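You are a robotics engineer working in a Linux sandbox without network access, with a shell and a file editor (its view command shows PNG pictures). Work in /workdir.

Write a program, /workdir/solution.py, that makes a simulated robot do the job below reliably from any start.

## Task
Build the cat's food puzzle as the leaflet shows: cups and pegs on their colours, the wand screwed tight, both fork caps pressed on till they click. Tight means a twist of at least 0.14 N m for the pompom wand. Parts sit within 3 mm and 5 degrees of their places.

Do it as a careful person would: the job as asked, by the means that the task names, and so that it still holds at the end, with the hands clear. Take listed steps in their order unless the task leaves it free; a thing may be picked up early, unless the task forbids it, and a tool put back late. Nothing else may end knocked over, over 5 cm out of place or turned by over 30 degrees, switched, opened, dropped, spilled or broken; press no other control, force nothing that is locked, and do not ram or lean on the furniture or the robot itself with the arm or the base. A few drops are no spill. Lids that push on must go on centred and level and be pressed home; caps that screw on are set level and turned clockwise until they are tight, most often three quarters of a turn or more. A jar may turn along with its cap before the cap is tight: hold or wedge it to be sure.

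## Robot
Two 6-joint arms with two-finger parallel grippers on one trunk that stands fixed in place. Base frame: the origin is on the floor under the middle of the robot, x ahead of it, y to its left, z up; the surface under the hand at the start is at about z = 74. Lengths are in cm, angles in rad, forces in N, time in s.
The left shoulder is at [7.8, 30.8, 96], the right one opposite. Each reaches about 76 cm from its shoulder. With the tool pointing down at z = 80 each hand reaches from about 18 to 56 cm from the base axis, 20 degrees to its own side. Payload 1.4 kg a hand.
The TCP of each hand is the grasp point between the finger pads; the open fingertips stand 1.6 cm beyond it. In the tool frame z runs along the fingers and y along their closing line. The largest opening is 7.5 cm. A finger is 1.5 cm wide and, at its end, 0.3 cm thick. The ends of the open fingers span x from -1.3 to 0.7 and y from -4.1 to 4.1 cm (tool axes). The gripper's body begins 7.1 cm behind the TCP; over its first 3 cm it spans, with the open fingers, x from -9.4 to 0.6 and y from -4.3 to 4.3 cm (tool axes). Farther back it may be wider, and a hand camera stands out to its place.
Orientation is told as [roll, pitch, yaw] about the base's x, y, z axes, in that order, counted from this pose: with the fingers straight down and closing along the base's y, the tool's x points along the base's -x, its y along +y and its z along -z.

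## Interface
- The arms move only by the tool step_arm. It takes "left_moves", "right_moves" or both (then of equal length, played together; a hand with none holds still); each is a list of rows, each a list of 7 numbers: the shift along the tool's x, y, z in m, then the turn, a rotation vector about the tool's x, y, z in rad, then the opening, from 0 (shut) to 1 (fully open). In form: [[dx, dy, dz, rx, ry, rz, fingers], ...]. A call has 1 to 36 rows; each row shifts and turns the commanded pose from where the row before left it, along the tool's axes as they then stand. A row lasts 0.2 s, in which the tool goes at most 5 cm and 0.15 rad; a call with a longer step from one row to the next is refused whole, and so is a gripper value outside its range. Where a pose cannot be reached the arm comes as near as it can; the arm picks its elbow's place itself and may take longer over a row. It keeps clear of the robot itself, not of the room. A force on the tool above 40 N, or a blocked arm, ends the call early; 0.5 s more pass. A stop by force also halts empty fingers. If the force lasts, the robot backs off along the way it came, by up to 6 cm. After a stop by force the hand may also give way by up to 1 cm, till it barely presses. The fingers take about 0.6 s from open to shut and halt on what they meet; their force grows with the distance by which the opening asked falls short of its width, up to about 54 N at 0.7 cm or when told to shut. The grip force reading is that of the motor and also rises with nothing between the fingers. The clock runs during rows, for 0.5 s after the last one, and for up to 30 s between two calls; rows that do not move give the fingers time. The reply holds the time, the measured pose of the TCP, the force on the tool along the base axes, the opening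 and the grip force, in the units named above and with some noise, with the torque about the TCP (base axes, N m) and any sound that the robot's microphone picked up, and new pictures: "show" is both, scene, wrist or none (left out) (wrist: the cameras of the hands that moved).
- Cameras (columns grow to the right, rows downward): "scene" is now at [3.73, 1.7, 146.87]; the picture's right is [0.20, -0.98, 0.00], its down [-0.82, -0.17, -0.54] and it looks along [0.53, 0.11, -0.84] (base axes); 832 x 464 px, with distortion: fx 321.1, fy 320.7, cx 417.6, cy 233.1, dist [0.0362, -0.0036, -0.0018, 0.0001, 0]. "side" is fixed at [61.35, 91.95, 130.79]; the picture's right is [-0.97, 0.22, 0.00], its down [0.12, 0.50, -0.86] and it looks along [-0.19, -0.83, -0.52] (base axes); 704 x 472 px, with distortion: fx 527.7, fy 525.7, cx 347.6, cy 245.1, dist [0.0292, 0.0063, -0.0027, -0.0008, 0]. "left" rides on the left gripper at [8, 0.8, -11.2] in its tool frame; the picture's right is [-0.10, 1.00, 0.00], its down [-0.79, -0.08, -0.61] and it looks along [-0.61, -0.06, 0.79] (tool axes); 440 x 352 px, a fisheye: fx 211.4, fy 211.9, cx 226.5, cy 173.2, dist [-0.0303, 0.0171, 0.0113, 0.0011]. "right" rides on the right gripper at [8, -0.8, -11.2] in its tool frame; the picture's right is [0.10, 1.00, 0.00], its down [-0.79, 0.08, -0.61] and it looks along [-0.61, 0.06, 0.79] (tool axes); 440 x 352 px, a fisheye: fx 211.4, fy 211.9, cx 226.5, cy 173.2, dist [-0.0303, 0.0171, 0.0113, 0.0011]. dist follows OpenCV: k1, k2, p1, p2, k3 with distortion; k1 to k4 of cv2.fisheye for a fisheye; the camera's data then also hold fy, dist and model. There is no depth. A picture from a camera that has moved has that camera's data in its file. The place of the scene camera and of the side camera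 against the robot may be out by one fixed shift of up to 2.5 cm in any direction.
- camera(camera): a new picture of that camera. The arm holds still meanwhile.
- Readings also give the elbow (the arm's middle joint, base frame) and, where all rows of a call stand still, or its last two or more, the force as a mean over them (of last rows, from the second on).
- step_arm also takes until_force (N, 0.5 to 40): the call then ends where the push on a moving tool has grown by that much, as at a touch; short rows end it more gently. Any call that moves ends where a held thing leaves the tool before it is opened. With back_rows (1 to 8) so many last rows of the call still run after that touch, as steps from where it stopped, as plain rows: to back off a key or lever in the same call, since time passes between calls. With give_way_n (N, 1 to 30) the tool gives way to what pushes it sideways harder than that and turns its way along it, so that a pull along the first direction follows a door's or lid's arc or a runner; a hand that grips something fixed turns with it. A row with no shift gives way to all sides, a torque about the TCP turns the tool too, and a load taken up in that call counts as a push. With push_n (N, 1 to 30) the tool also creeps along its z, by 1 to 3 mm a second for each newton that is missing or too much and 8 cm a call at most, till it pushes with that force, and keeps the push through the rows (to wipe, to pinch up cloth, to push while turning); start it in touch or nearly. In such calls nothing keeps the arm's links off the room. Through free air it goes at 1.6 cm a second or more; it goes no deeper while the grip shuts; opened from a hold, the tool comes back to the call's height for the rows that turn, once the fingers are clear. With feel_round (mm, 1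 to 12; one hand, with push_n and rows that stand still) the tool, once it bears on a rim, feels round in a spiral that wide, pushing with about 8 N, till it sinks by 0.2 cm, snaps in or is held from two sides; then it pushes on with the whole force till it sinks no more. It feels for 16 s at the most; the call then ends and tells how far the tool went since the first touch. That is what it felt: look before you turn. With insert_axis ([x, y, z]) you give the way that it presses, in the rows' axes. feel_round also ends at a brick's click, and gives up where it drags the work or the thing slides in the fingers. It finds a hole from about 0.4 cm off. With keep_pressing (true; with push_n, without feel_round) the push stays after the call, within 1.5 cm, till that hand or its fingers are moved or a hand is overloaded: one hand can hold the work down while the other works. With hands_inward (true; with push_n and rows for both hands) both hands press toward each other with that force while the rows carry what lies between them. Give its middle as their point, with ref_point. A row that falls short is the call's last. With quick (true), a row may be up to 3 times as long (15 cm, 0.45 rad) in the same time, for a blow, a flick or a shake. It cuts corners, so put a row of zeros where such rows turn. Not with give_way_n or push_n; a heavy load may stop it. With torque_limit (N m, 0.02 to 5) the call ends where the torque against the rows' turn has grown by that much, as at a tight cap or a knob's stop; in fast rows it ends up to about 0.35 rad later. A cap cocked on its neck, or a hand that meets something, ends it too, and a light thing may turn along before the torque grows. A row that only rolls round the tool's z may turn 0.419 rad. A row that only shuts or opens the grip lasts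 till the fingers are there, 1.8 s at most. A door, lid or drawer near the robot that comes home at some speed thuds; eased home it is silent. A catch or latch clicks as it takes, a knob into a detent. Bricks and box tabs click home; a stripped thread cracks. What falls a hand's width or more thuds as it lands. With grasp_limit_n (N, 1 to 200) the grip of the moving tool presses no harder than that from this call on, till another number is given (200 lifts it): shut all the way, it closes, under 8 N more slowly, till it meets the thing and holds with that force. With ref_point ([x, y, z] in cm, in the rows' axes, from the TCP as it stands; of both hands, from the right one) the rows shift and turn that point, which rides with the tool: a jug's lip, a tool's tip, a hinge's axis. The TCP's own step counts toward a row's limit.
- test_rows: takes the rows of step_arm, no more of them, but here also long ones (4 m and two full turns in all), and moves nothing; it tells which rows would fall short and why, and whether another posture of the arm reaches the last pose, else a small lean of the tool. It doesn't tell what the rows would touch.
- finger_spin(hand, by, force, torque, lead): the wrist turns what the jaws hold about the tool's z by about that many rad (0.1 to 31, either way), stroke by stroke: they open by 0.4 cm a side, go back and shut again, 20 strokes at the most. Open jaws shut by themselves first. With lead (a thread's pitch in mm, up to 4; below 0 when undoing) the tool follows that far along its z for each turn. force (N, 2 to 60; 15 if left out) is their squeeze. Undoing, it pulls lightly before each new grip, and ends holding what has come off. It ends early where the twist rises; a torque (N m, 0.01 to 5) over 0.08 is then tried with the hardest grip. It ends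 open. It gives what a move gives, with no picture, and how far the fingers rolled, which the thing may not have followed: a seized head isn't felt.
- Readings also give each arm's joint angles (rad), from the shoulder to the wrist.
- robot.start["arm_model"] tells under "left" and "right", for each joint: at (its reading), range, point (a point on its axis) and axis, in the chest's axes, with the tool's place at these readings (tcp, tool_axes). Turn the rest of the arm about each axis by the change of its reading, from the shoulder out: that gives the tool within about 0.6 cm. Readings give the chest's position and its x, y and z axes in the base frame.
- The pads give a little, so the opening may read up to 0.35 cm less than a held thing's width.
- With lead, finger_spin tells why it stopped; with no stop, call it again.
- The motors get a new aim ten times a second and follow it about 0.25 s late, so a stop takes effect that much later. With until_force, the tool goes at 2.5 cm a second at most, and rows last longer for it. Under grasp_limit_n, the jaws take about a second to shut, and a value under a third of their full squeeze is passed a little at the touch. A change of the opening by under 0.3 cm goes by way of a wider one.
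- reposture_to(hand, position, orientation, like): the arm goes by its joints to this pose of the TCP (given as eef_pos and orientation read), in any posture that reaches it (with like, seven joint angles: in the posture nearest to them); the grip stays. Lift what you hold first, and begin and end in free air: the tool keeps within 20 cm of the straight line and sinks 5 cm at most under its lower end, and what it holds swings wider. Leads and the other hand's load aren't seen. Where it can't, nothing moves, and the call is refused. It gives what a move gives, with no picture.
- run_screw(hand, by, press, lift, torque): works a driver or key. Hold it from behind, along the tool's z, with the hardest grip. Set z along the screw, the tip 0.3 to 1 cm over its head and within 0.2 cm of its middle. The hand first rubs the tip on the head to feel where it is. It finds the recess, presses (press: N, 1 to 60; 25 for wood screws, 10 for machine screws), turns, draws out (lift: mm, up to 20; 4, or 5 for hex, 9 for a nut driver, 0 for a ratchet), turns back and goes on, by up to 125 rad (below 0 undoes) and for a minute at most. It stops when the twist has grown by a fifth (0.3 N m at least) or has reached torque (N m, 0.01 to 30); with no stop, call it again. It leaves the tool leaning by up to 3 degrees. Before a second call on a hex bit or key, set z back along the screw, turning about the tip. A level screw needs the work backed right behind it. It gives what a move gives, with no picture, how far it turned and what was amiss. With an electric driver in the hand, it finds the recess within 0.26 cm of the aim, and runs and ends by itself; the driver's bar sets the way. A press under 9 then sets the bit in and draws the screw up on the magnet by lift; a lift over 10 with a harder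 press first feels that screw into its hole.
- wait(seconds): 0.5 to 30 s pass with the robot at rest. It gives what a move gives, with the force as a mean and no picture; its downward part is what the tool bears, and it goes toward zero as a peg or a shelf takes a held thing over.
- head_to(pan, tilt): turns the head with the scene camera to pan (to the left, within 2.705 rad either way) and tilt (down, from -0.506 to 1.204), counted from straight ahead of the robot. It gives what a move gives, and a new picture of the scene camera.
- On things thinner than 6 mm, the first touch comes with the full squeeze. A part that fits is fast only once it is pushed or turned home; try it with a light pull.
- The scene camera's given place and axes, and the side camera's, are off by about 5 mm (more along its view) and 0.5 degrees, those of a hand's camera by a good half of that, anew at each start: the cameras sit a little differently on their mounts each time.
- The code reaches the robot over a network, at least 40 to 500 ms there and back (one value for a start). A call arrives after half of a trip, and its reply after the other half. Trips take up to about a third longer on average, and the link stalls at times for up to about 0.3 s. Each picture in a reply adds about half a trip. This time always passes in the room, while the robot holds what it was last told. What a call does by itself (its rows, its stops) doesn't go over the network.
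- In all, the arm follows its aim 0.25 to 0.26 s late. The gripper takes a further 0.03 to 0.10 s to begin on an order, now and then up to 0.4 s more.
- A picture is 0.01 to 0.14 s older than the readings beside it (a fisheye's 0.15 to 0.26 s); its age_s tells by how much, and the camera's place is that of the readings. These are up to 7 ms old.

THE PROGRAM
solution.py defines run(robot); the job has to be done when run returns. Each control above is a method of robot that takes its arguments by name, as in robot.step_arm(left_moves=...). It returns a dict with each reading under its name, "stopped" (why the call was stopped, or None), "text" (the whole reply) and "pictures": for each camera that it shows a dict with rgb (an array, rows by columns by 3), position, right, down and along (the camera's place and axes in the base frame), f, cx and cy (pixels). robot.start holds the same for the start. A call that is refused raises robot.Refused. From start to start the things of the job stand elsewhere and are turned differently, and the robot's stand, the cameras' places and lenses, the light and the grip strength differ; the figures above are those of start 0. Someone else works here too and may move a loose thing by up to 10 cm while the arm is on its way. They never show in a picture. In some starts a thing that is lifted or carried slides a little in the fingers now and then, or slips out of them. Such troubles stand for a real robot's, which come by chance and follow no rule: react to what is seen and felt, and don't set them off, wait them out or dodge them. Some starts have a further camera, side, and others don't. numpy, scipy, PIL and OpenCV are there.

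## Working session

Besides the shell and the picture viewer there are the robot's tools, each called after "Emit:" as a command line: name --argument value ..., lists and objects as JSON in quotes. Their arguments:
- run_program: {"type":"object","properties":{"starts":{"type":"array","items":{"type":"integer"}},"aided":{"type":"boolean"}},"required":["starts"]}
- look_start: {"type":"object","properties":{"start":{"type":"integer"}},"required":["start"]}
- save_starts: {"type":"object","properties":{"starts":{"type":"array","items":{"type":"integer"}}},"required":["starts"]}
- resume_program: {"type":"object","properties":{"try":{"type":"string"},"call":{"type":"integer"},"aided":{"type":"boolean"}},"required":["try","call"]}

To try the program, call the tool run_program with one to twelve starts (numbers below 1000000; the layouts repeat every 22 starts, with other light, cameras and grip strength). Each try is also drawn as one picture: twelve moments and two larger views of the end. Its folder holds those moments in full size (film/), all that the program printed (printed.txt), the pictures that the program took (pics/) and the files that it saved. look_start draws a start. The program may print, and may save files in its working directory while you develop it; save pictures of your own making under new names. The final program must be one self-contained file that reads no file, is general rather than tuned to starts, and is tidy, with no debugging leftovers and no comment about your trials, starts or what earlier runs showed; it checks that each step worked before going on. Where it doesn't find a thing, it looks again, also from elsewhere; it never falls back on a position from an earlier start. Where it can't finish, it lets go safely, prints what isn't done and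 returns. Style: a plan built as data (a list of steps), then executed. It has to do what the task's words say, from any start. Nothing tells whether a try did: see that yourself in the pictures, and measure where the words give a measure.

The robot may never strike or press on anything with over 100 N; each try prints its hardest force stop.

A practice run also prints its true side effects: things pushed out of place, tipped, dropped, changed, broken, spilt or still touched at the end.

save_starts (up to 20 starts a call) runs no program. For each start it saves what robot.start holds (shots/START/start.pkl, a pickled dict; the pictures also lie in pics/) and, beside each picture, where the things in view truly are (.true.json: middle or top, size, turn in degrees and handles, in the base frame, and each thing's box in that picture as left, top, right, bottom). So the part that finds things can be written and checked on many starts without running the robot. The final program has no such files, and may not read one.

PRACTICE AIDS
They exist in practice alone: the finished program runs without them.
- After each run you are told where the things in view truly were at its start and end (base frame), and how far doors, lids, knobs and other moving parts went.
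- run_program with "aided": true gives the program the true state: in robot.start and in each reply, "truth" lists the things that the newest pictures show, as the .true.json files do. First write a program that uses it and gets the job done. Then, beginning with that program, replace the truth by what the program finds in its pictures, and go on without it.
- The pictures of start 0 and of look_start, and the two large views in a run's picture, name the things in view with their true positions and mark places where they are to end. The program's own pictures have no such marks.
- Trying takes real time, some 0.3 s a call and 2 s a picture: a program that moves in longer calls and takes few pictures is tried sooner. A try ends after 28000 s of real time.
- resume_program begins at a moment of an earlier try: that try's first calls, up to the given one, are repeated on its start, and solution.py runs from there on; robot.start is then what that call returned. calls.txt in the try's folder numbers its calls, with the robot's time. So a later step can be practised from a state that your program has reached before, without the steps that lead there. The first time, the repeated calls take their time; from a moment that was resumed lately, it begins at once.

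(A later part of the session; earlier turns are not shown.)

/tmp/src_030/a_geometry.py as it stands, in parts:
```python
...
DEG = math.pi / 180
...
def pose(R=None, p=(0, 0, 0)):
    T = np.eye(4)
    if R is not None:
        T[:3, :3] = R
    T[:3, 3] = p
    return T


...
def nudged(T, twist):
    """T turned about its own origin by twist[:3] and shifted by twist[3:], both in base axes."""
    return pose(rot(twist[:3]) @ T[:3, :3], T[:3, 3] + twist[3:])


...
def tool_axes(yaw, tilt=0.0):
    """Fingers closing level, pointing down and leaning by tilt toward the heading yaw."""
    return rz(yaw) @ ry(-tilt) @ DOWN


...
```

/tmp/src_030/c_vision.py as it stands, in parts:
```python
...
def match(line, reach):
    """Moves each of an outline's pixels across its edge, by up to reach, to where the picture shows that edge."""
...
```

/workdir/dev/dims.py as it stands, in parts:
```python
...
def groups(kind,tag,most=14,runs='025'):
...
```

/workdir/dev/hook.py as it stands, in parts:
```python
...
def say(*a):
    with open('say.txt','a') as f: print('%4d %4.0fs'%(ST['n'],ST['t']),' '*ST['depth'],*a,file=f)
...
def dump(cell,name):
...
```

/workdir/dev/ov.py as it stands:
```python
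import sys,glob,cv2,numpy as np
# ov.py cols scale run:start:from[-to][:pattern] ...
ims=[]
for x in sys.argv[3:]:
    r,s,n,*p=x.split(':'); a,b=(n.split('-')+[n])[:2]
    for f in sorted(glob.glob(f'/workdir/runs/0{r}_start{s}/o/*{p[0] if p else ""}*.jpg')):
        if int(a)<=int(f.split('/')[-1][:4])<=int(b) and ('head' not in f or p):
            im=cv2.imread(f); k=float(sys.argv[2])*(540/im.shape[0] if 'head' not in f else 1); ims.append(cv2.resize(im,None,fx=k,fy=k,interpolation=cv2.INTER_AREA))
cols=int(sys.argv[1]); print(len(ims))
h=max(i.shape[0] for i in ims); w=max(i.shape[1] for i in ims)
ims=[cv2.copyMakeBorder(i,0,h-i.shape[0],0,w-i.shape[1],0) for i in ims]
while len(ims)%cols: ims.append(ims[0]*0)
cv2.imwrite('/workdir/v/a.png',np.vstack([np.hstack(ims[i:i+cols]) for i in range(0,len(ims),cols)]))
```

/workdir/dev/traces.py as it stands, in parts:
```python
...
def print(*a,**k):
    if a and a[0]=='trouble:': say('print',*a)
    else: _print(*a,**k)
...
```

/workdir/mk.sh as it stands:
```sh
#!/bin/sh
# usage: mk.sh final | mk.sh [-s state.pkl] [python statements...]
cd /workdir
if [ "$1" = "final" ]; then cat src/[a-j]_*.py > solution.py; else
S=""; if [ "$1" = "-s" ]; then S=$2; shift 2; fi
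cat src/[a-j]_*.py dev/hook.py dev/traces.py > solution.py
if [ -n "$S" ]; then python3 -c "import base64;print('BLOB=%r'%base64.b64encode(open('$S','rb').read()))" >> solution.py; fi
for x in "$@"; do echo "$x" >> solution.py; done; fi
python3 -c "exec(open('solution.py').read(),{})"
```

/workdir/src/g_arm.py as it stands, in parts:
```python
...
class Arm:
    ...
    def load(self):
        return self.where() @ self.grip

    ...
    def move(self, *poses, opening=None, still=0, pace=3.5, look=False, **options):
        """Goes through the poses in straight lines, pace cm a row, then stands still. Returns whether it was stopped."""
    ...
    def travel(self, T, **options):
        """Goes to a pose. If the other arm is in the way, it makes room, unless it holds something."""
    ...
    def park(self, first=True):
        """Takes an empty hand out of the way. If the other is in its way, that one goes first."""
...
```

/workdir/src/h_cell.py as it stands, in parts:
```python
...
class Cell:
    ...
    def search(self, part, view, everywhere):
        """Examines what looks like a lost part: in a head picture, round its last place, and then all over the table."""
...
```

View /workdir/v/a.png

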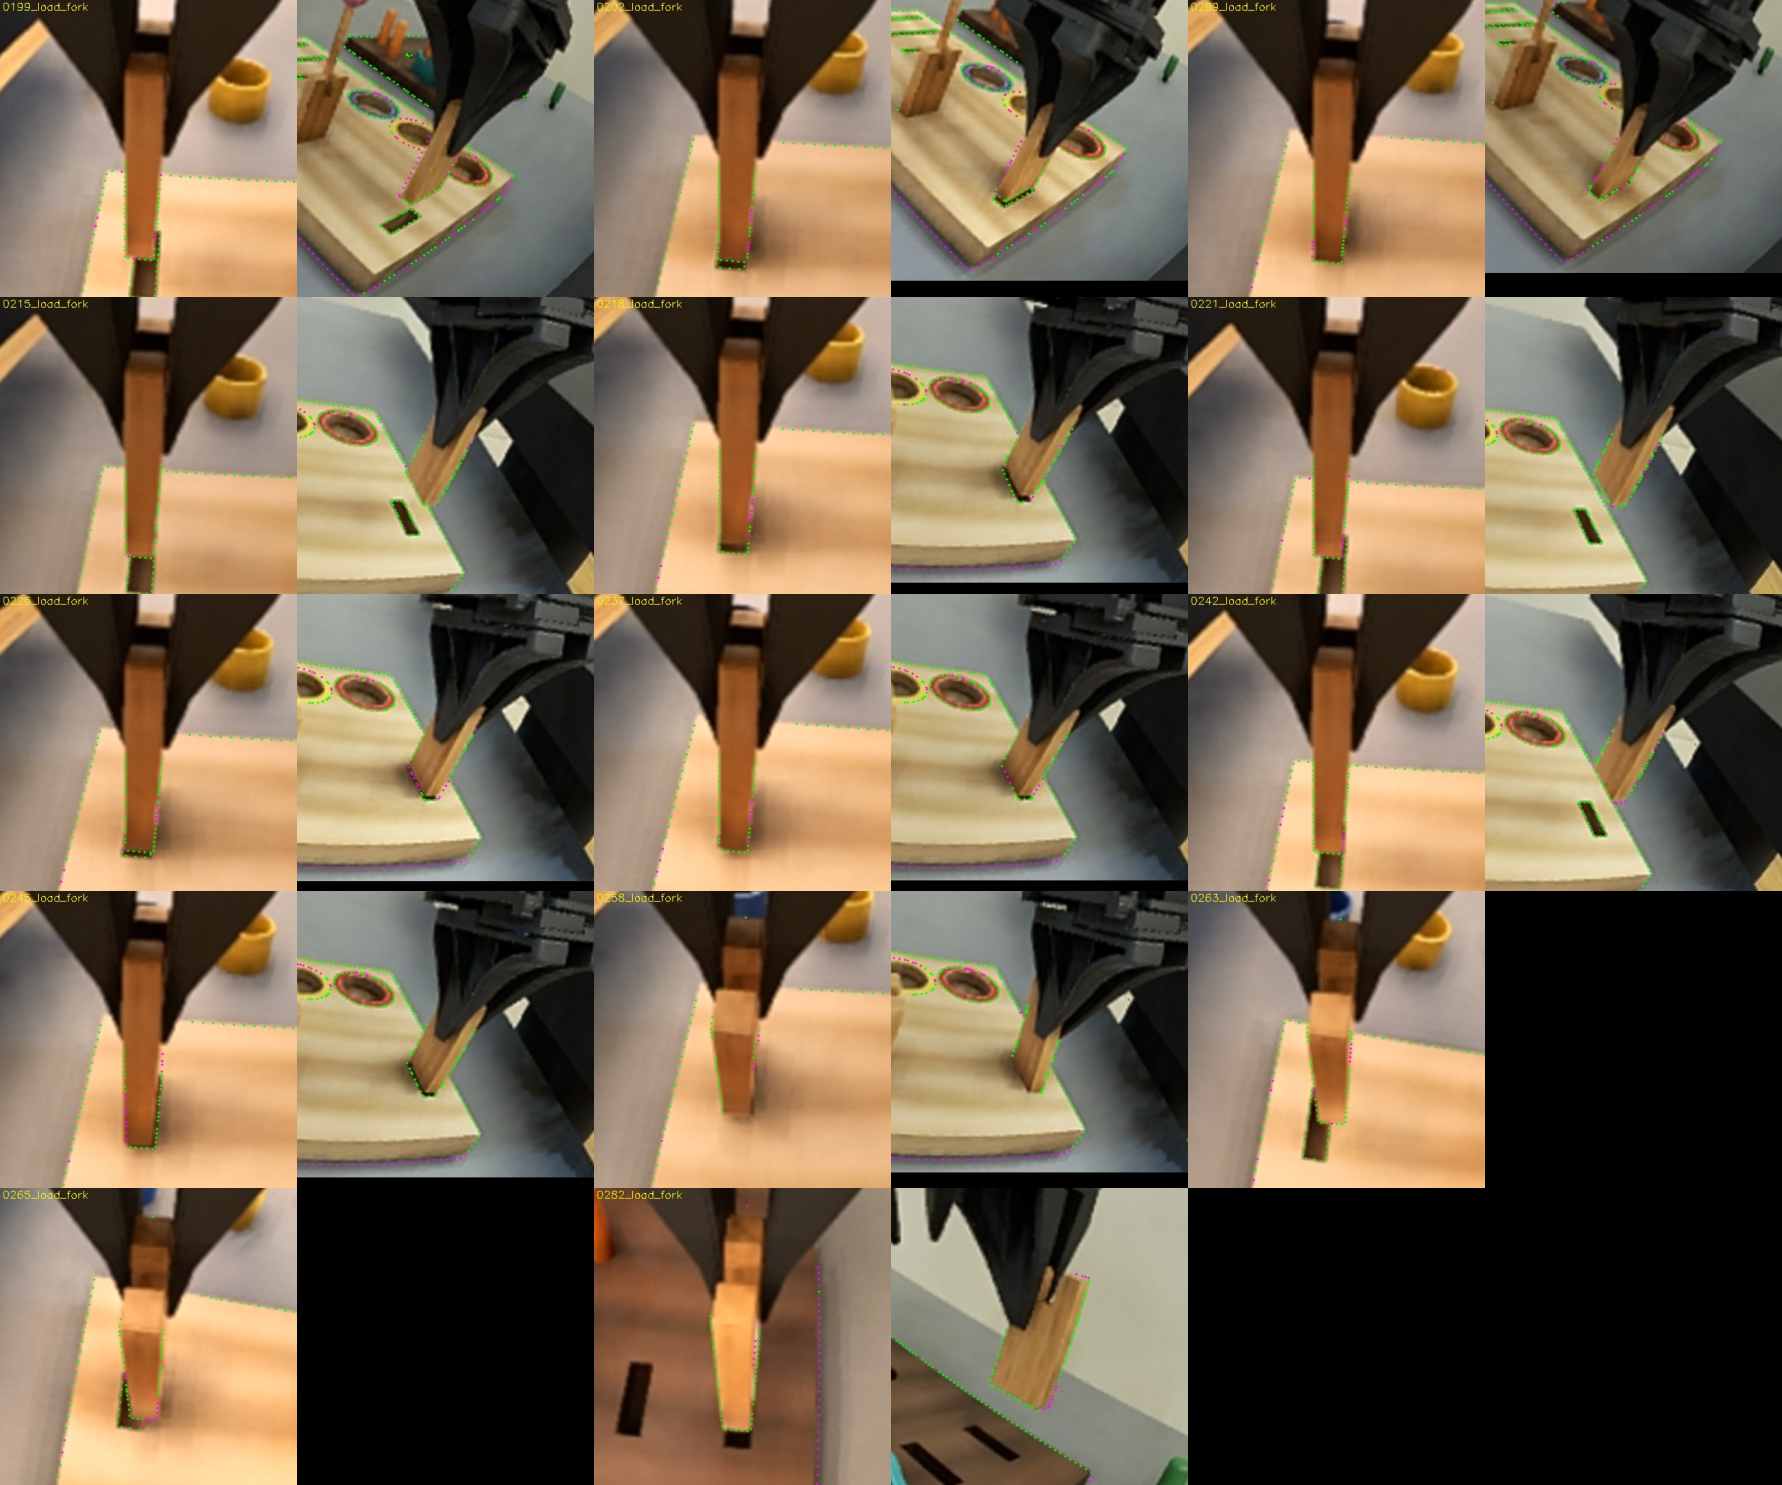

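```bash
cd /workdir && cat > dev/ins.py <<'E'
import sys,re,glob,collections
# ins.py RUN : insertion attempts per kind
rows=collections.defaultdict(list)
for f in sorted(glob.glob(f'/workdir/runs/{sys.argv[1]}_start*/say.txt')):
    st=f.split('_start')[1].split('/')[0]; kind=None; cur=None; w=''
    for l in open(f):
        m=re.match(r'\s*(\d+)\s+\d+s\s+(.*)',l)
        if not m: continue
        n,t=m.groups()
        if t.startswith('pick '): kind=t[5:].strip()
        if t.startswith('= picked') or t.startswith('picked'): w=re.search(r' w ([\d.]+)',t).group(1)
        if t.startswith(('press_in ','clip_on ')):
            cur=[f"{st}:{n} t{t.split()[2]} w{float(w):.1f} "]; rows[kind].append(cur)
        if cur is None: continue
        if t.startswith('= ask_to_watch'): cur.append('-' if 'NONE' in t else str(min(9,int(float(t.split()[5])*10))))
        if t.startswith('= sink_straight'): cur.append('S' if 'True' in t else 's')
        if t.startswith('= feel_in'): cur.append('F' if 'True' in t else 'f')
        if t.startswith('hook_in'): cur.append('h')
        if t.startswith('let_go') or t.startswith('tighten'): cur.append('*'); cur=None
        elif t.startswith('recover'): cur.append('!'+t.split(': ',1)[1].split()[-1]); cur=None
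for k,v in rows.items():
    if len(sys.argv)>2 and k not in sys.argv[2:]: continue
    print('##',k,len(v),'first-try',sum(re.fullmatch(r'[\d-]?[Sh][\d-]?\*',''.join(c[1:])) is not None for c in v))
    print('; '.join(''.join(c) for c in v))
E
python3 dev/ins.py 031
```

```text
## wand 14 first-try 7
45:90 t37 w2.6 7S*; 46:46 t59 w2.6 6s6S*; 47:77 t37 w2.6 7S*; 47:194 t30 w2.6 7; 47:197 t18 w2.6 6!way; 48:54 t20 w2.6 7s6S*; 49:89 t55 w2.6 8S*; 50:24 t55 w2.6 6s6S*; 51:62 t37 w2.6 7S*; 52:26 t30 w2.6 5S*; 53:52 t20 w2.6 7s7S*; 54:69 t50 w2.6 7S*; 56:89 t50 w2.6 6s6S*; 58:27 t37 w2.6 7S*
## fork 37 first-try 16
45:206 t50 w3.5 8S*; 45:235 t60 w0.9 7!place; 45:242 t59 w0.9 -s-sh-h-h-!place; 45:315 t58 w0.9 -s-sh-h-h-!place; 45:490 t60 w0.9 8S*; 46:326 t30 w0.9 -s-Sh-h-h-!place; 46:412 t39 w0.9 -S-S*; 46:459 t55 w3.5 8S8S*; 47:299 t11 w3.5 5S*; 47:335 t30 w3.5 4S*; 48:185 t10 w0.9 8S8S*; 48:245 t10 w3.5 8s4Sh6*; 49:197 t44 w3.5 8S*; 49:232 t60 w0.9 -S*; 50:176 t50 w0.9 8S*; 50:208 t10 w0.9 8S*; 50:236 t55 w3.5 8s8S*; 51:154 t50 w0.9 8s7S*; 51:219 t44 w3.5 8S*; 52:156 t10 w3.5 7S*; 52:188 t37 w3.5 5S*; 53:172 t10 w3.5 8S*; 53:204 t30 w3.5 5S*; 54:191 t30 w3.5 8S8Sh7*; 54:285 t20 w0.9 -; 54:290 t17 w0.9 -!place; 54:298 t20 w0.9 -!place; 54:307 t23 w0.9 -!place; 54:371 t20 w0.9 -s-S*; 56:229 t60 w3.5 8S*; 56:279 t20 w0.9 2s2Sh7*; 58:158 t44 w3.5 6S*; 58:195 t20 w0.9 3s4; 58:218 t20 w0.9 4s5Sh-!was; 58:278 t1 w0.9 7!fingers; 58:282 t4 w0.9 7S*; 58:316 t29 w0.9 2s2sh6*
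## drum 13 first-try 9
45:518 t24 w4.3 -S*; 46:518 t33 w4.9 6S*; 47:378 t48 w4.9 5S5S5F*; 48:332 t31 w4.3 9S*; 49:261 t33 w4.9 -S*; 50:283 t15 w4.9 8S*; 51:281 t21 w5.0 !way; 51:318 t42 w4.9 7S7S*; 52:219 t53 w4.3 7S*; 53:237 t30 w4.9 8; 53:248 t31 w4.9 8S*; 56:351 t7 w4.9 8S*; 58:387 t40 w4.9 -S*
## cap 24 first-try 15
45:550 t50 w4.1 h4*; 45:580 t44 w4.1 h8*; 47:449 t0 w4.1 h7*; 47:484 t10 w4.1 h3!place; 48:363 t20 w4.1 h8*; 48:407 t30 w4.1 h8*; 49:292 t30 w4.1 h8*; 50:314 t37 w4.1 h8; 50:320 t33 w4.1 h8h5*; 50:377 t20 w4.1 h4*; 51:377 t44 w4.1 h3*; 51:444 t37 w1.5 h8h8h7h8!on; 51:566 t20 w4.1 h6h6h6h7!on; 51:677 t30 w4.1 h7h; 52:251 t37 w4.1 h8*; 52:297 t20 w4.1 h6*; 53:279 t44 w4.1 h8; 53:282 t56 w4.1 h5h9h6h5!on; 53:406 t50 w4.1 h6*; 53:437 t20 w4.1 h8*; 56:397 t30 w4.4 h7h7h7!place; 56:476 t30 w4.1 h7*; 58:414 t10 w4.1 h6*; 58:457 t30 w4.1 h7*
## short peg 36 first-try 19
45:607 t30 w1.4 7S*; 45:637 t30 w1.5 7S*; 46:551 t37 w1.5 5S*; 46:582 t54 w1.4 8S*; 48:431 t50 w1.4 4S5; 48:459 t51 w1.4 5S5; 48:484 t52 w1.4 5S5; 48:515 t45 w1.4 6S*; 48:557 t44 w1.4 8S*; 49:328 t37 w1.5 5S*; 49:354 t50 w1.4 4S*; 50:408 t0 w1.4 -s-S-F*; 50:458 t20 w1.4 -S*; 52:331 t0 w1.5 -S4; 52:353 t2 w1.5 -S1; 52:374 t2 w1.5 -S-S-f-s-; 52:436 t8 w1.5 -; 52:440 t0 w1.5 -S3; 52:464 t2 w1.5 6S*; 52:497 t0 w1.5 -S3; 52:522 t13 w1.5 2; 52:530 t0 w1.5 5S5; 52:551 t2 w1.5 5S5; 52:574 t13 w1.5 2; 52:578 t1 w1.5 6S*; 52:609 t0 w1.4 -S*; 52:637 t44 w1.4 5S*; 53:468 t37 w1.4 7S*; 53:515 t44 w1.4 5S*; 54:419 t44 w1.4 7; 54:423 t45 w1.4 7S*; 54:450 t37 w1.4 4S*; 56:514 t44 w1.4 6S*; 56:549 t50 w1.4 5s3S3F-!place; 56:615 t51 w1.4 -S*; 58:530 t20 w1.4 7S5S*
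## tall peg 24 first-try 23
45:668 t44 w1.4 8S*; 46:612 t50 w1.5 4S*; 46:639 t44 w1.5 8S*; 46:670 t44 w1.4 8S*; 48:587 t30 w1.4 8S*; 48:618 t37 w1.5 8S*; 48:645 t44 w1.4 8S*; 49:384 t30 w1.5 7S*; 49:411 t37 w1.5 8S*; 49:439 t44 w1.4 8S*; 50:478 t30 w1.4 8S*; 50:509 t30 w1.4 6S*; 50:543 t30 w1.4 6S*; 52:672 t20 w1.4 8S*; 52:705 t20 w1.4 7; 53:546 t10 w1.4 8S*; 53:575 t20 w1.4 8S*; 53:609 t20 w1.4 7S*; 54:484 t50 w1.5 8S*; 54:515 t50 w1.4 8S*; 54:541 t44 w1.4 8S*; 56:645 t50 w1.4 8S*; 56:675 t50 w1.5 8S*; 56:704 t44 w1.4 8S*
## fence 15 first-try 5
46:698 t44 w0.5 8S*; 46:723 t37 w0.5 7S*; 46:751 t30 w0.5 8s8S*; 49:469 t44 w0.5 8S*; 49:496 t20 w0.5 8s8S*; 49:542 t30 w0.5 8s8Sh9h9*; 50:577 t30 w0.5 7s7sh8*; 50:635 t44 w0.5 5s6sh8h5h7!place; 50:741 t46 w0.5 8S*; 50:778 t50 w0.5 7S*; 50:814 t44 w0.5 6; 53:640 t10 w0.5 4s; 54:574 t44 w0.5 8s8sh7h7h9*; 54:682 t20 w0.5 9s8sh6h8; 56:732 t44 w0.5 8s8
## cup 4 first-try 3
46:799 t0 w4.0 7S*; 49:628 t0 w4.0 5s8S*; 49:681 t0 w4.1 5S*; 49:709 t0 w4.0 2S*
## lid 1 first-try 0
49:741 t10 w1.3 8
```

```bash
cd /workdir && W=112 ./lf 031_start54 574 660 "look l|look r|print trouble|ask_to" | sed -E 's/ Tq \[[^]]*\]//' | head -70
```

```text
 574 picked lag [1.22 -0.5 3.82] F [-0.2 -0.4 -0.8] w 0.49 56.8 
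 574 press_in tilt 44 view -0.06 0.99 room 11.2 gap 0.5
 574 sink_straight 
 578 = look_at_load 17/41 71/76 moved [0.1 -0.4 0.7]d [0.4 0.0 -0.9]mm
 582 = look_at_load 21/41 65/75 moved [1.2 -0.3 0.9]d [0.1 1.4 0.8]mm
 587 = hover miss [0.2 -0.2 0.1]d [-0.3 -0.2 -1.3]mm
 588 dn [0.2 0.1 -0.1]d [0.3 -0.4 13.7]mm lag [1.07 -0.99 1.37] F [-0.1 0.5 0.7] w 0.49 56
 589 dn [0.6 0.3 -0.0]d [-0.5 1.0 13.1]mm lag [0.2 -1.59 -0.49] F [-0.4 -0.1 2.9] w 0.49 57
 590 dn [1.0 0.2 -0.1]d [-0.7 4.0 12.5]mm lag [-2.82 -2.39 -2.36] F [-0.5 -0.4 3.7] w 0.49 56.
 592 = look_at_load 22/33 64/77 moved [0.7 -0.4 1.2]d [0.0 1.0 -0.8]mm
 592 = off_seat [1.5 0.9 0.8]d [-0.8 5.3 12.5]mm
 592 = sink_straight False [1.5 0.9 0.8]d [-0.8 5.3 12.5]mm
 594 sink_straight 
 597 = look_at_load 26/33 64/70 moved [-0.7 -0.0 -0.3]d [-0.5 -0.5 0.8]mm
 601 = look_at_load 25/33 51/72 moved [0.3 -0.3 0.2]d [0.5 0.4 0.1]mm
 601 = hover miss [0.1 -0.3 0.2]d [0.1 -0.2 -1.0]mm
 602 dn [0.6 0.2 0.2]d [-1.9 1.8 14.2]mm lag [-0.4 -0.64 0.9 ] F [0.2 -0.4 0.3] w 0.49 57.
 603 dn [1.0 0.1 0.1]d [-1.3 2.3 13.3]mm lag [-1.32 -1.08 -0.59] F [-1.6 -1.0 3.6] w 0.49
 604 dn [0.7 0.2 -0.4]d [-0.7 2.6 12.9]mm lag [-2.58 -1.29 -2.68] F [-2.3 -1.7 3.3] w 0.4
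 606 = look_at_load 21/34 65/79 moved [0.4 0.3 -0.0]d [-0.2 0.2 -1.0]mm
 606 = off_seat [0.6 0.6 -0.3]d [-2.1 2.2 12.9]mm
 606 = sink_straight False [0.6 0.6 -0.3]d [-2.1 2.2 12.9]mm
 608 hook_in pull [-1. -1.]
 612 = look_at_load 28/32 57/62 moved [-0.3 -0.6 -0.2]d [-0.2 0.0 2.0]mm
 617 = look_at_load 26/32 42/52 moved [-0.3 -0.1 0.3]d [0.3 0.1 -0.2]mm
 619 = hover miss [0.0 0.4 -0.1]d [-0.4 -0.1 -0.2]mm
 620 bear [3.2 -10.9 -0.2]d [1.6 4.7 12.9]mm lag [-3.72 -2.29 -2.77] F [-1.1 -2.0 2.8] w 0.4
 621 bear [3.7 -11.2 0.0]d [-2.9 0.4 12.7]mm lag [-8.7 2.09 -5.78] F [1.9 -1.2 4.1] w 0.49 5
 622 bear [3.6 -11.9 0.1]d [-3.1 -0.5 11.9]mm lag [-8.06 5. -6.24] F [0.0 -3.1 4.4] w 0.49
 623 bear [3.7 -12.0 0.0]d [-3.2 -0.8 12.0]mm lag [-8.63 4.93 -7.1 ] F [0.9 -2.5 5.4] w 0.49
 624 bear [1.5 -1.7 -0.2]d [-1.4 1.6 12.1]mm lag [-11.26 2.59 -9.98] F [-1.7 -0.9 9.2] w 0
 625 bear [0.7 -1.4 -0.2]d [0.8 2.5 11.0]mm lag [-11.05 -5.36 -13.03] F [-7.2 -1.7 13.8] w 
 627 = look_at_load 20/33 48/56 moved [-0.3 1.4 -0.3]d [-0.4 -0.5 -1.9]mm
 627 = off_seat [-0.2 -1.5 -0.3]d [-1.7 2.0 12.6]mm
 629 hook_in pull [-1. 1.]
 632 = look_at_load 28/32 49/57 moved [0.2 -1.6 0.6]d [0.4 0.6 2.0]mm
 636 = look_at_load 26/33 42/52 moved [-0.0 -0.1 0.0]d [0.0 0.1 -0.5]mm
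 639 = hover miss [0.0 0.3 0.1]d [-0.2 0.1 -0.1]mm
 640 bear [-2.4 -10.4 0.1]d [-1.5 -2.6 15.1]mm lag [-6.42 -5.37 -4.76] F [0.3 -1.0 0.7] w 
 641 bear [-2.7 -10.4 0.2]d [-5.3 0.7 13.9]mm lag [-0.55 2.89 -1.17] F [-2.1 -2.5 4.8] w 
 642 bear [-3.2 -11.4 0.3]d [-6.4 0.6 14.4]mm lag [0.02 7.33 -0.28] F [-1.4 -4.7 2.2] w 0.4
 643 bear [-3.0 -11.6 0.2]d [-6.9 0.4 14.4]mm lag [0.09 7.95 -0.25] F [-1.4 -2.6 2.5] w 0
 644 bear [1.2 0.9 0.4]d [-13.2 5.8 13.8]mm lag [-7.23 -2.42 -3.82] F [0.3 1.1 3.1] w 0.4
 645 bear [1.1 0.4 -0.1]d [-14.7 8.0 11.7]mm lag [-12.62 -8.08 -10.88] F [-1.0 -1.2 7.8] w 0.
 646 bear [1.5 0.2 -0.4]d [-15.9 10.2 11.3]mm lag [-12.49 -7.92 -12.67] F [-2.3 -1.0 8.7] w 0
 648 = look_at_load 25/32 38/41 moved [0.0 0.3 -0.1]d [3.2 0.3 -0.5]mm
 648 = off_seat [1.8 0.2 -0.3]d [-17.1 11.7 14.0]mm
 650 hook_in pull [1. 1.]
 653 = look_at_load 23/33 60/70 moved [0.2 1.3 0.4]d [-4.0 -0.4 -0.4]mm
 657 = look_at_load 24/33 69/77 moved [-0.8 -0.4 -0.1]d [0.5 -0.4 0.1]mm
 659 = hover miss [-0.0 -0.4 -0.2]d [0.4 -0.4 -0.9]mm
 660 bear [-3.5 11.0 0.3]d [-1.9 -6.0 12.9]mm lag [-4.06 -5.08 -3.9 ] F [0.4 -0.5 4.8] w 0
```

```bash
cd /workdir && python3 dev/ov.py 2 0.75 31:54:578-612:load
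```

```text
7
```

View /workdir/v/a.png

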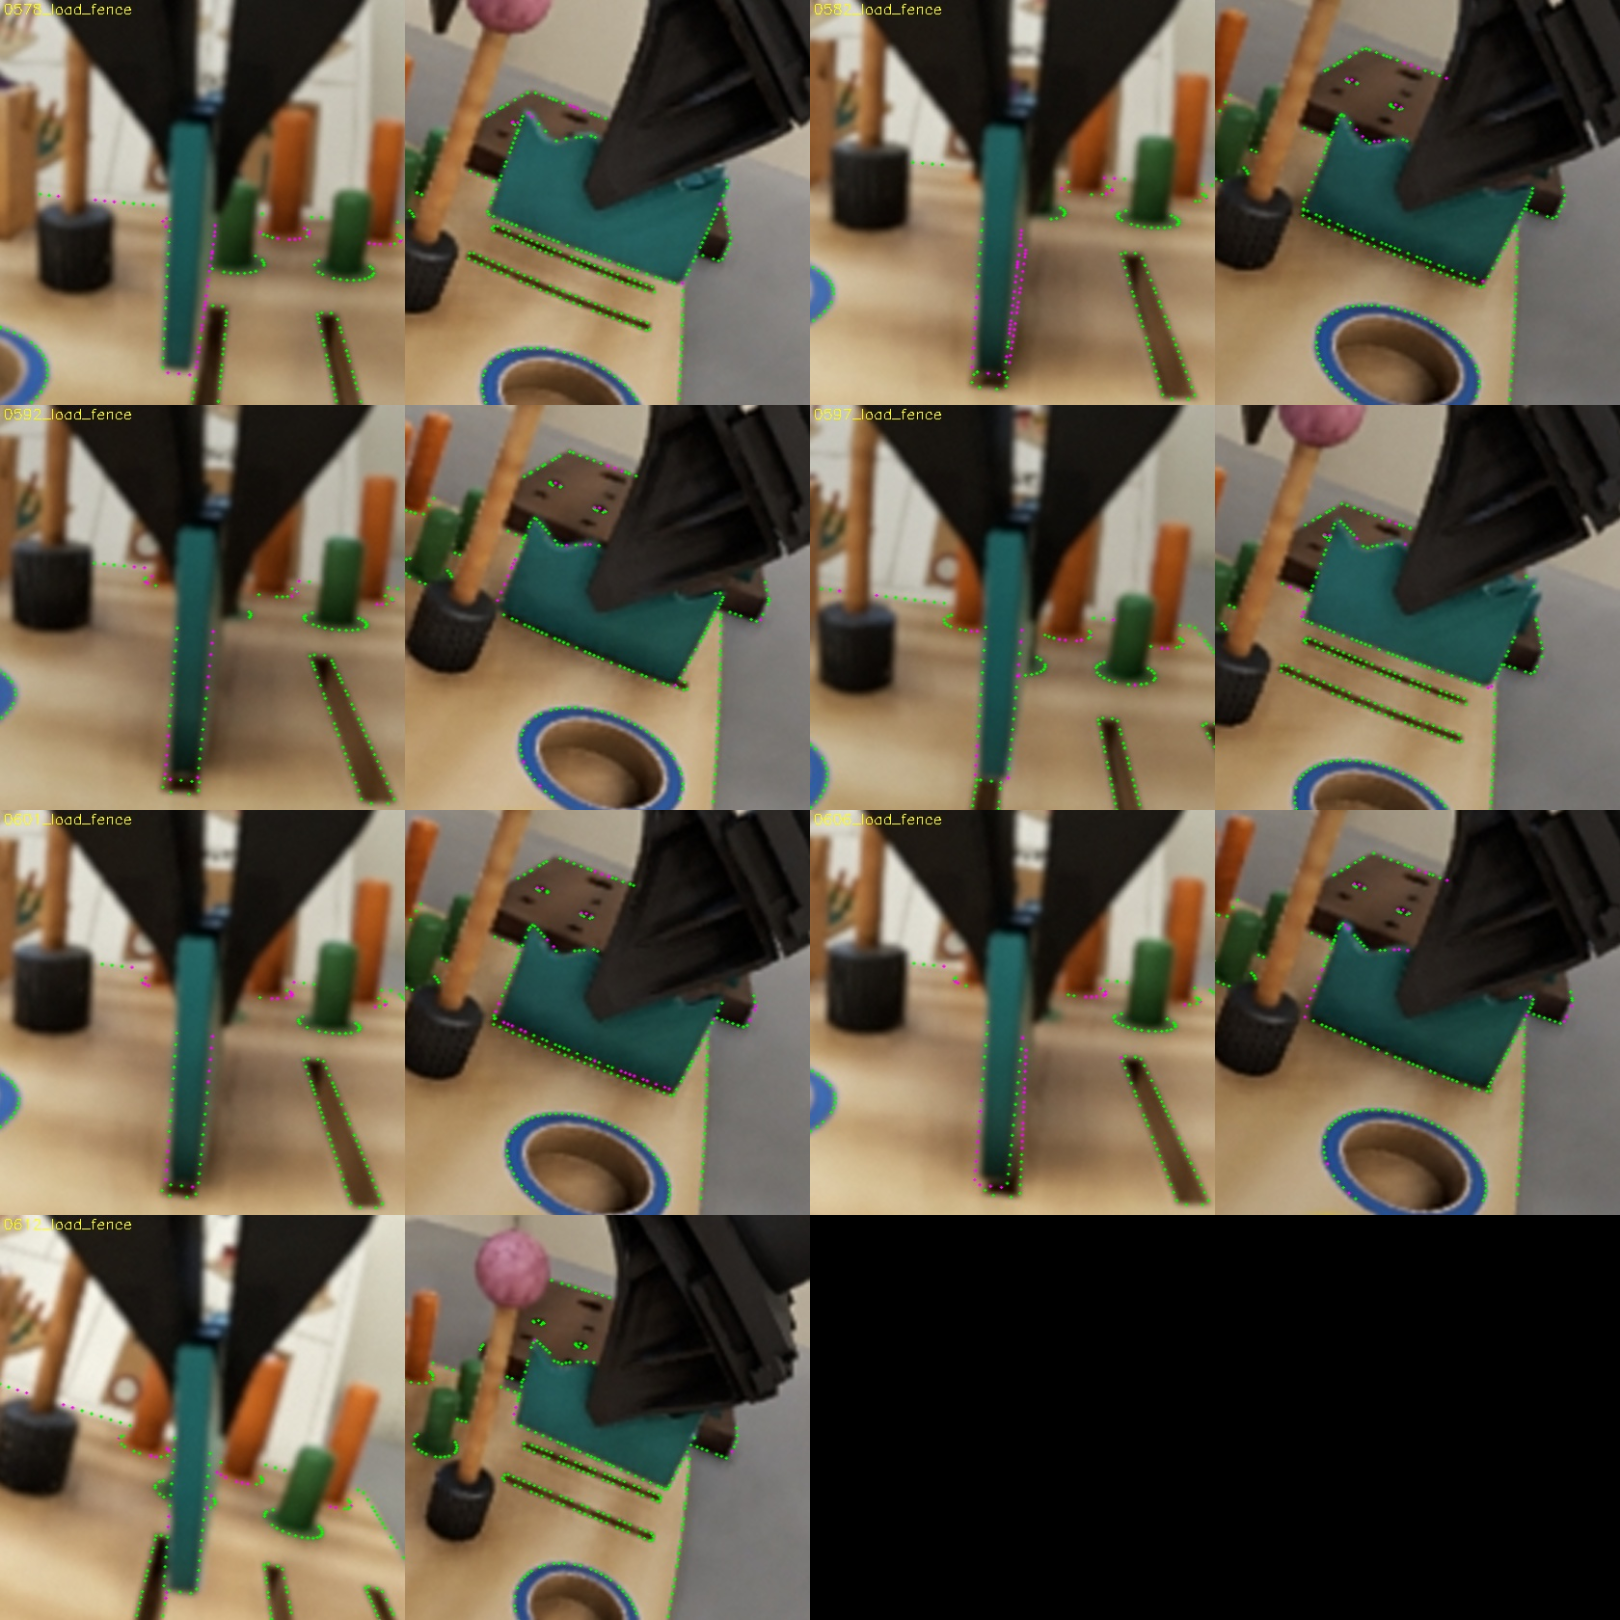

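```bash
cd /workdir && cat > /tmp/x.py <<'E'
def bring_board_near(cell):
    rng=np.random.default_rng(1); out=[]
    for side,p,yaw,tilt in (('left',(48,18,88),-20,10),('left',(60,15,86),-15,48),('right',(45,0,87),30,30)):
        arm=cell.arms[side]; T0=pose(tool_axes(yaw*DEG,tilt*DEG),p); arm.travel(T0,opening=1.0)
        for k in range(45):
            s=rng.choice([0.07,0.15,0.3]); d=np.r_[rng.normal(0,s*0.6*DEG/0.15,3),rng.normal(0,s,3)]
            T=nudged(T0,d); pace=rng.choice([0.25,0.8]); still=int(rng.choice([0,0,2]))
            arm.move(T,pace=pace,still=still)
            out.append((side,tilt,pace,still,arm.aim,arm.told,arm.q))
        arm.park()
    pickle.dump(out,open('hyst.pkl','wb')); raise TimeoutError
E
./mk.sh -s runs/031_start49/st/0018.pkl "$(cat /tmp/x.py)"
```

```text
(no output)
```

Emit:
resume_program --try "runs/031_start49" --call 18

```text
start 49: the program ran to its end; ended at 309 s after 141 calls; force stops 0; side effects: none; picture: runs/034_start49/film.png
truly, at the start (base frame, cm): puzzle board middle [54.2, 19.3, 75.6], turned -88.0 degrees; treat cup middle [40.7, 41.0, 75.5], turned -61.0 degrees; cup lid middle [67.9, 58.1, 75.5], turned 109.0 degrees; treat cup middle [49.4, 40.5, 75.5], turned 116.0 degrees; cup lid middle [39.4, 64.0, 75.5], turned 149.0 degrees; treat cup middle [34.0, 12.3, 75.5], turned -48.0 degrees; cup lid middle [53.5, 48.9, 75.5], turned -13.0 degrees; wavy fence middle [38.1, -4.8, 76.6], turned -91.0 degrees; wavy fence middle [38.0, -8.8, 76.6], turned -91.0 degrees; wavy fence middle [37.9, -12.7, 76.6], turned -91.0 degrees; tall peg middle [51.0, -7.4, 77.9], turned -91.0 degrees; tall peg middle [46.6, -5.0, 77.9], turned -91.0 degrees; tall peg middle [46.4, -14.2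, 77.9], turned -91.0 degrees; short peg middle [57.1, -1.0, 76.2], turned -12.0 degrees; short peg middle [65.7, -1.4, 76.2], turned 82.0 degrees; drum fork middle [37.8, -17.7, 78.1], turned -91.0 degrees
truly, at the end (base frame, cm): puzzle board middle [54.2, 19.3, 75.6], turned -88.0 degrees; treat cup middle [40.7, 41.0, 75.5], turned -61.0 degrees; cup lid middle [67.9, 58.1, 75.5], turned 109.0 degrees; treat cup middle [49.4, 40.5, 75.5], turned 116.0 degrees; cup lid middle [39.4, 64.0, 75.5], turned 149.0 degrees; treat cup middle [34.0, 12.3, 75.5], turned -48.0 degrees; cup lid middle [53.5, 48.9, 75.5], turned -13.0 degrees; wavy fence middle [38.1, -4.8, 76.6], turned -91.0 degrees; wavy fence middle [38.0, -8.8, 76.6], turned -91.0 degrees; wavy fence middle [37.9, -12.7, 76.6], turned -91.0 degrees; tall peg middle [51.0, -7.4, 77.9], turned -91.0 degrees; tall peg middle [46.6, -5.0, 77.9], turned -91.0 degrees; tall peg middle [46.4, -14.2, 77.9], turned -91.0 degrees; short peg middle [57.1, -1.0, 76.2], turned -12.0 degrees; short peg middle [65.7, -1.4, 76.2], turned 82.0 degrees; drum fork middle [37.8, -17.7, 78.1], turned -91.0 degrees
e.dump(out,open('hyst.pkl','wb')); raise TimeoutError
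                                            ^^^^^^^^^^^^^^^^^^
TimeoutError
```

```bash
cd /workdir && cat dev/lib.py && cat > /tmp/h.py <<'E'
import sys; sys.path.insert(0,'dev')
from lib import *
import pickle,glob
D=pickle.load(open(sorted(glob.glob('runs/*/hyst.pkl'))[-1],'rb'))
import matplotlib
E
python3 -c "import matplotlib" ; ls runs/034*; head -c 600 runs/034_start49/calls.txt; cat src/c_vision.py | sed -n 1,175p
```

```text
import os,sys; os.environ["OMP_NUM_THREADS"]=os.environ["OPENBLAS_NUM_THREADS"]="1"; sys.path.insert(0,"/workdir")
import glob,json
exec(''.join(open(f).read() for f in sorted(glob.glob('/workdir/src/[a-j]_*.py'))))
exec(open('/workdir/dev/hook.py').read())
def say(*a): print(*a)
class Fake:
    start=None; Refused=KeyError
def state(f):
    c=restore(Fake(),open(f,'rb').read()); ST['cell']=c
    for a in c.arms.values(): a.picture=None; a.watched=getattr(a,'watched',False); a.parking=pose(tool_axes(45*DEG*SIDE[a.side]),(22,50*SIDE[a.side],99)); a.partner=c.arms['left' if a.side=='right' else 'right']
    return c
def views(f):
    out=[]
    for d in pickle.load(open(f[:-4]+'.views','rb')):
        v=View.__new__(View); v.__dict__=d; v.image=v.rgb.astype(np.float32); v.tones=tone(cv2.GaussianBlur(v.image,(0,0),0.9)).astype(np.float32)
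        v.hands=[Thing('robot',ROBOT[i],'robot',T,True) for T,i in v.hands]; out.append(v)
    return out
def picture(f):
    j=json.load(open(f[:-4]+'.json')); j['rgb']=cv2.imread(f)[...,::-1].copy(); return View(j)
def tile(ims,cols,f='/workdir/v/a.png'):
    h=max(i.shape[0] for i in ims); w=max(i.shape[1] for i in ims)
    ims=[cv2.copyMakeBorder(i,0,h-i.shape[0],0,w-i.shape[1],0) for i in ims]
    while len(ims)%cols: ims.append(ims[0]*0)
    cv2.imwrite(f,np.vstack([np.hstack(ims[i:i+cols]) for i in range(0,len(ims),cols)])[...,::-1])
calls.txt
film
film.png
hyst.pkl
pics
printed.txt
say.txt
solution.py
st
1 0.9 s step_arm
2 1.9 s step_arm
3 6.5 s step_arm
4 9.3 s step_arm
5 10.6 s head_to
6 27.1 s step_arm
7 32.1 s step_arm
8 37.0 s step_arm
9 42.1 s step_arm
10 50.4 s step_arm
11 57.8 s step_arm
12 63.6 s step_arm
13 68.2 s step_arm
14 72.4 s step_arm
15 76.7 s step_arm
16 85.8 s step_arm
17 94.5 s step_arm
18 94.8 s head_to
19 99.0 s step_arm
20 99.8 s step_arm
21 100.8 s step_arm
22 101.6 s step_arm
23 103.4 s step_arm
24 104.6 s step_arm
25 106.8 s step_arm
26 108.0 s step_arm
27 109.0 s step_arm
28 110.4 s step_arm
29 111.2 s step_arm
30 113.2 s step_arm
31 114.4 s step_arm
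32 115.4 s step# ----------------------------------------------------------------------------- pictures

TONE_AXES = np.array([[0.707, 0.408, 0.26], [-0.707, 0.408, 0.26], [0.0, -0.816, 0.26]])
BLUR = 0.3


class View:
    """One picture with its lens, the camera's pose as told (given) and as it is believed to be (T), and the robot's parts that may show."""

    def __init__(self, picture):
        self.hands = []
        self.rgb = np.asarray(picture["rgb"])
        self.image = self.rgb.astype(np.float32)
        U, _, V = np.linalg.svd(np.array([picture["right"], picture["down"], picture["along"]], float).T)
        self.given = pose(U @ V, picture["position"])
        self.T = self.given.copy()
        self.f = np.array([picture["f"], picture.get("fy", picture["f"])], float)
        self.centre = np.array([picture["cx"], picture["cy"]], float)
        self.k = np.r_[np.asarray(picture.get("dist", ()), float), np.zeros(5)][:5]
        self.fisheye = picture.get("model") == "fisheye"
        self.size = np.array(self.rgb.shape[1::-1])
        self.tones = tone(cv2.GaussianBlur(self.image, (0, 0), 0.9)).astype(np.float32)

    @property
    def eye(self):
        return self.T[:3, 3]

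    def project(self, points):
        Q, k = (np.asarray(points, float) - self.eye) @ self.T[:3, :3], self.k
        if self.fisheye:
            r = np.hypot(Q[..., 0], Q[..., 1]) + 1e-9
            t = np.arctan2(r, Q[..., 2])
            s = t * t
            flat = Q[..., :2] * (t * (1 + s * (k[0] + s * (k[1] + s * (k[2] + s * k[3])))) / r)[..., None]
        else:
            depth = np.maximum(Q[..., 2], 1e-3)
            x, y = np.clip(Q[..., 0] / depth, -2, 2), np.clip(Q[..., 1] / depth, -2, 2)
            s = x * x + y * y
            d = 1 + s * (k[0] + s * (k[1] + s * k[4]))
            flat = np.stack([x * d + 2 * k[2] * x * y + k[3] * (s + 2 * x * x),
                             y * d + k[2] * (s + 2 * y * y) + 2 * k[3] * x * y], -1)
        return flat * self.f + self.centre

    def rays(self, pixels):
        m, k = (np.asarray(pixels, float) - self.centre) / self.f, self.k
        if self.fisheye:
            d = np.linalg.norm(m, axis=-1, keepdims=True) + 1e-9
            t = d
            for _ in range(6):
                s = t * t
                t = d / (1 + s * (k[0] + s * (k[1] + s * (k[2] + s * k[3]))))
            local = np.concatenate([m / d * np.sin(t), np.cos(t)], -1)
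        else:
            m = cv2.undistortPoints(m.reshape(-1, 1, 2), np.eye(3), k).reshape(m.shape)
            local = unit(np.concatenate([m, np.ones(m.shape[:-1] + (1,))], -1))
        return local @ self.T[:3, :3].T

    def on_level(self, pixels, z):
        d = self.rays(pixels)
        return self.eye + d * ((z - self.eye[2]) / np.minimum(d[..., 2], -1e-3))[..., None]

    def shows(self, pixels, border=4):
        inside = ((pixels > border) & (pixels < self.size - 1 - border)).all(-1)
        return inside & (np.linalg.norm(pixels - self.centre, axis=-1) < 226 - border) if self.fisheye else inside

    def sample(self, pixels, image=None, how=cv2.INTER_CUBIC):
        image = self.image if image is None else image
        grid = pixels.reshape(-1, pixels.shape[-2], 2).astype(np.float32)
        values = cv2.remap(image, grid, None, how, borderMode=cv2.BORDER_REPLICATE)
        return values.reshape(pixels.shape[:-1] + image.shape[2:])


def tone(rgb):
    """Log colour as two hue axes and a brightness axis. Differences of tones don't depend on the light's colour."""
    return np.log(np.clip(rgb, 0, 255) + 10.0) @ TONE_AXES


def cast(eye, rays, things, swell=0.0):
    """For each ray: how far off it meets the first thing, that thing's index (-1: none) and its colour."""
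    far = np.where(rays[:, 2] < -1e-3, (TABLE - eye[2]) / np.minimum(rays[:, 2], -1e-3), 1e4)
    hit = np.full(len(rays), -1)
    colour = np.tile(np.array(COLOURS["table"], float), (len(rays), 1))
    for i, thing in enumerate(things):
        pad = swell if thing.vague else 0.0
        start, d = apply(inv(thing.T), eye), rays @ thing.T[:3, :3]
        for solid in thing.shape.solids:
            to = solid.middle - start
            near = np.flatnonzero(d @ to > math.sqrt(max(to @ to - (solid.radius + pad) ** 2, 0)) - 1e-6 - (norm(to) < solid.radius + pad) * 1e3)
            if not len(near):
                continue
            slope = d[near] @ solid.planes[:, :3].T
            t = -(solid.planes[:, :3] @ start + solid.planes[:, 3] - pad) / np.where(abs(slope) < 1e-9, 1e-9, slope)
            enter, leave = np.where(slope < 0, t, -1e9).max(1), np.where(slope >= 0, t, 1e9).min(1)
            first = (enter < leave) & (enter > 0) & (enter < far[near])
            near = near[first]
            far[near], hit[near], colour[near] = enter[first], i, COLOURS[solid.colour or thing.colour]
        if thing.shape.patches:
            on = hit == i
            colour[on] = thing.shape.painted(start + d[on] * far[on, None], colour[on])
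    return far, hit, colour


@dataclass
class Outline:
    """Points on a thing's visible edges (in its own frame), the edges' normals in a picture and the tone step across them."""
    view: View
    thing: Thing
    points: np.ndarray
    normals: np.ndarray
    steps: np.ndarray
    pixels: np.ndarray = None
    found: np.ndarray = None
    like: np.ndarray = None

    def misses(self):
        return np.sum((self.view.project(apply(self.thing.T, self.points)) - self.pixels) * self.normals, 1)

    def agreeing(self, within=0.9):
        return self.found & (abs(self.misses()) < within) if len(self.points) else np.zeros(0, bool)


def outline(view, thing, things):
    """What should show of a thing's silhouette and markings among all the things."""
    local, tangent, outward, marked = thing.shape.edges(apply(inv(thing.T), view.eye))
    R = thing.T[:3, :3]
    points = apply(thing.T, local)
    pixels = view.project(points)
    along = view.project(points + 0.02 * tangent @ R.T) - pixels
    normals = unit(along[:, ::-1] * [1, -1])
    normals *= np.sign(np.sum(normals * (view.project(points + 0.02 * outward @ R.T) - pixels), 1))[:, None]
    keep = view.shows(pixels) & ((points - view.eye) @ view.T[:3, 2] > 1)
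    cell = np.c_[np.floor(pixels / 2.5), np.round(np.arctan2(normals[:, 1], normals[:, 0]) / 1.6)]
    keep = np.flatnonzero(keep)[np.unique(cell[keep], axis=0, return_index=True)[1]]
    local, points, pixels, normals, marked = local[keep], points[keep], pixels[keep], normals[keep], marked[keep]
    if not len(local):
        return Outline(view, thing, local, normals, marked, pixels, np.zeros(0, bool))
    things = [thing] + [t for t in (*things, *view.hands) if t is not thing]
    rays = view.rays(pixels + np.array([0, -1.2, 2.0])[:, None, None] * normals)
    far, hit, colour = (a.reshape((3, -1) + a.shape[1:]) for a in cast(view.eye, rays.reshape(-1, 3), things, 0.25))
    vague = np.array([t.vague for t in things] + [False])[hit]
    depth = np.linalg.norm(points - view.eye, axis=1)
    plain = ~marked.any(1)
    steps = np.where(plain[:, None], tone(colour[1]) - tone(colour[2]), marked)
    keep = (far[0] > depth - 0.25) & (hit[1] == 0) & ~vague[2] & (np.linalg.norm(steps, axis=1) > 0.09)
    keep &= np.where(plain, (hit[2] <= 0) | (far[2] > depth - 0.8), hit[2] == 0)
    return Outline(view, thing, local[keep], normals[keep], steps[keep], pixels[keep], np.zeros(keep.sum(), bool))


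def likeness(seen, wanted):
    """How well tone steps in the picture match the wanted ones, from 0 to about 1."""
    size = np.linalg.norm(wanted, axis=-1)
    along = np.sum(seen * wanted, -1) / size
    return np.clip(along / np.minimum(0.7 * size, 0.35), 0, 1.3) * np.clip(along / (np.linalg.norm(seen, axis=-1) + 0.02), 0, 1) ** 2


def match(line, reach):
    """Moves each of an outline's pixels across its edge, by up to reach, to where the picture shows that edge."""
    if not len(line.points):
        return line
    s = np.arange(-reach - 2.5, reach + 2.51, 0.5)
    across = line.pixels[:, None] + s[:, None] * line.normals[:, None]
    side = (line.normals[:, ::-1] * [1, -1])[:, None]
    profile = np.clip(sum(line.view.sample(across + k * side) for k in (-0.8, 0, 0.8)) / 3, 0, 255)
    tones = tone(profile)
    step = tones[:, :-6] - tones[:, 6:]
    like = likeness(step, line.steps[:, None])
    strength = np.linalg.norm(step, axis=-1)
    score = like * (0.7 + 0.3 * strength / (strength.max(1, keepdims=True) + 1e-6)) * np.exp(-0.5 * (s[3:-3] / (0.9 * reach)) ** 2)
    rows, j = np.arange(len(score)), score.argmax(1)
    slope = -gaussian_filter1d(np.einsum("nsc,nc->ns", profile, profile[rows, j] - profile[rows, j + 6]), 1.3, axis=1, order=1)
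    near = np.clip(j[:, None] + 3 + np.arange(-3, 4), 1, len(s) - 2)
    k = near[rows, slope[rows[:, None], near].argmax(1)]
    a, b, c = slope[rows, k - 1], slope[rows, k], slope[rows, k + 1]
    offset = s[k] + 0.5 * np.clip(0.5 * (a - c) / (a - 2 * b + c - 1e-12), -1, 1)
    line.pixels = line.pixels + offset[:, None] * line.normalsTraceback (most recent call last):
  File "<string>", line 1, in <module>
    import matplotlib
ModuleNotFoundError: No module named 'matplotlib'
```

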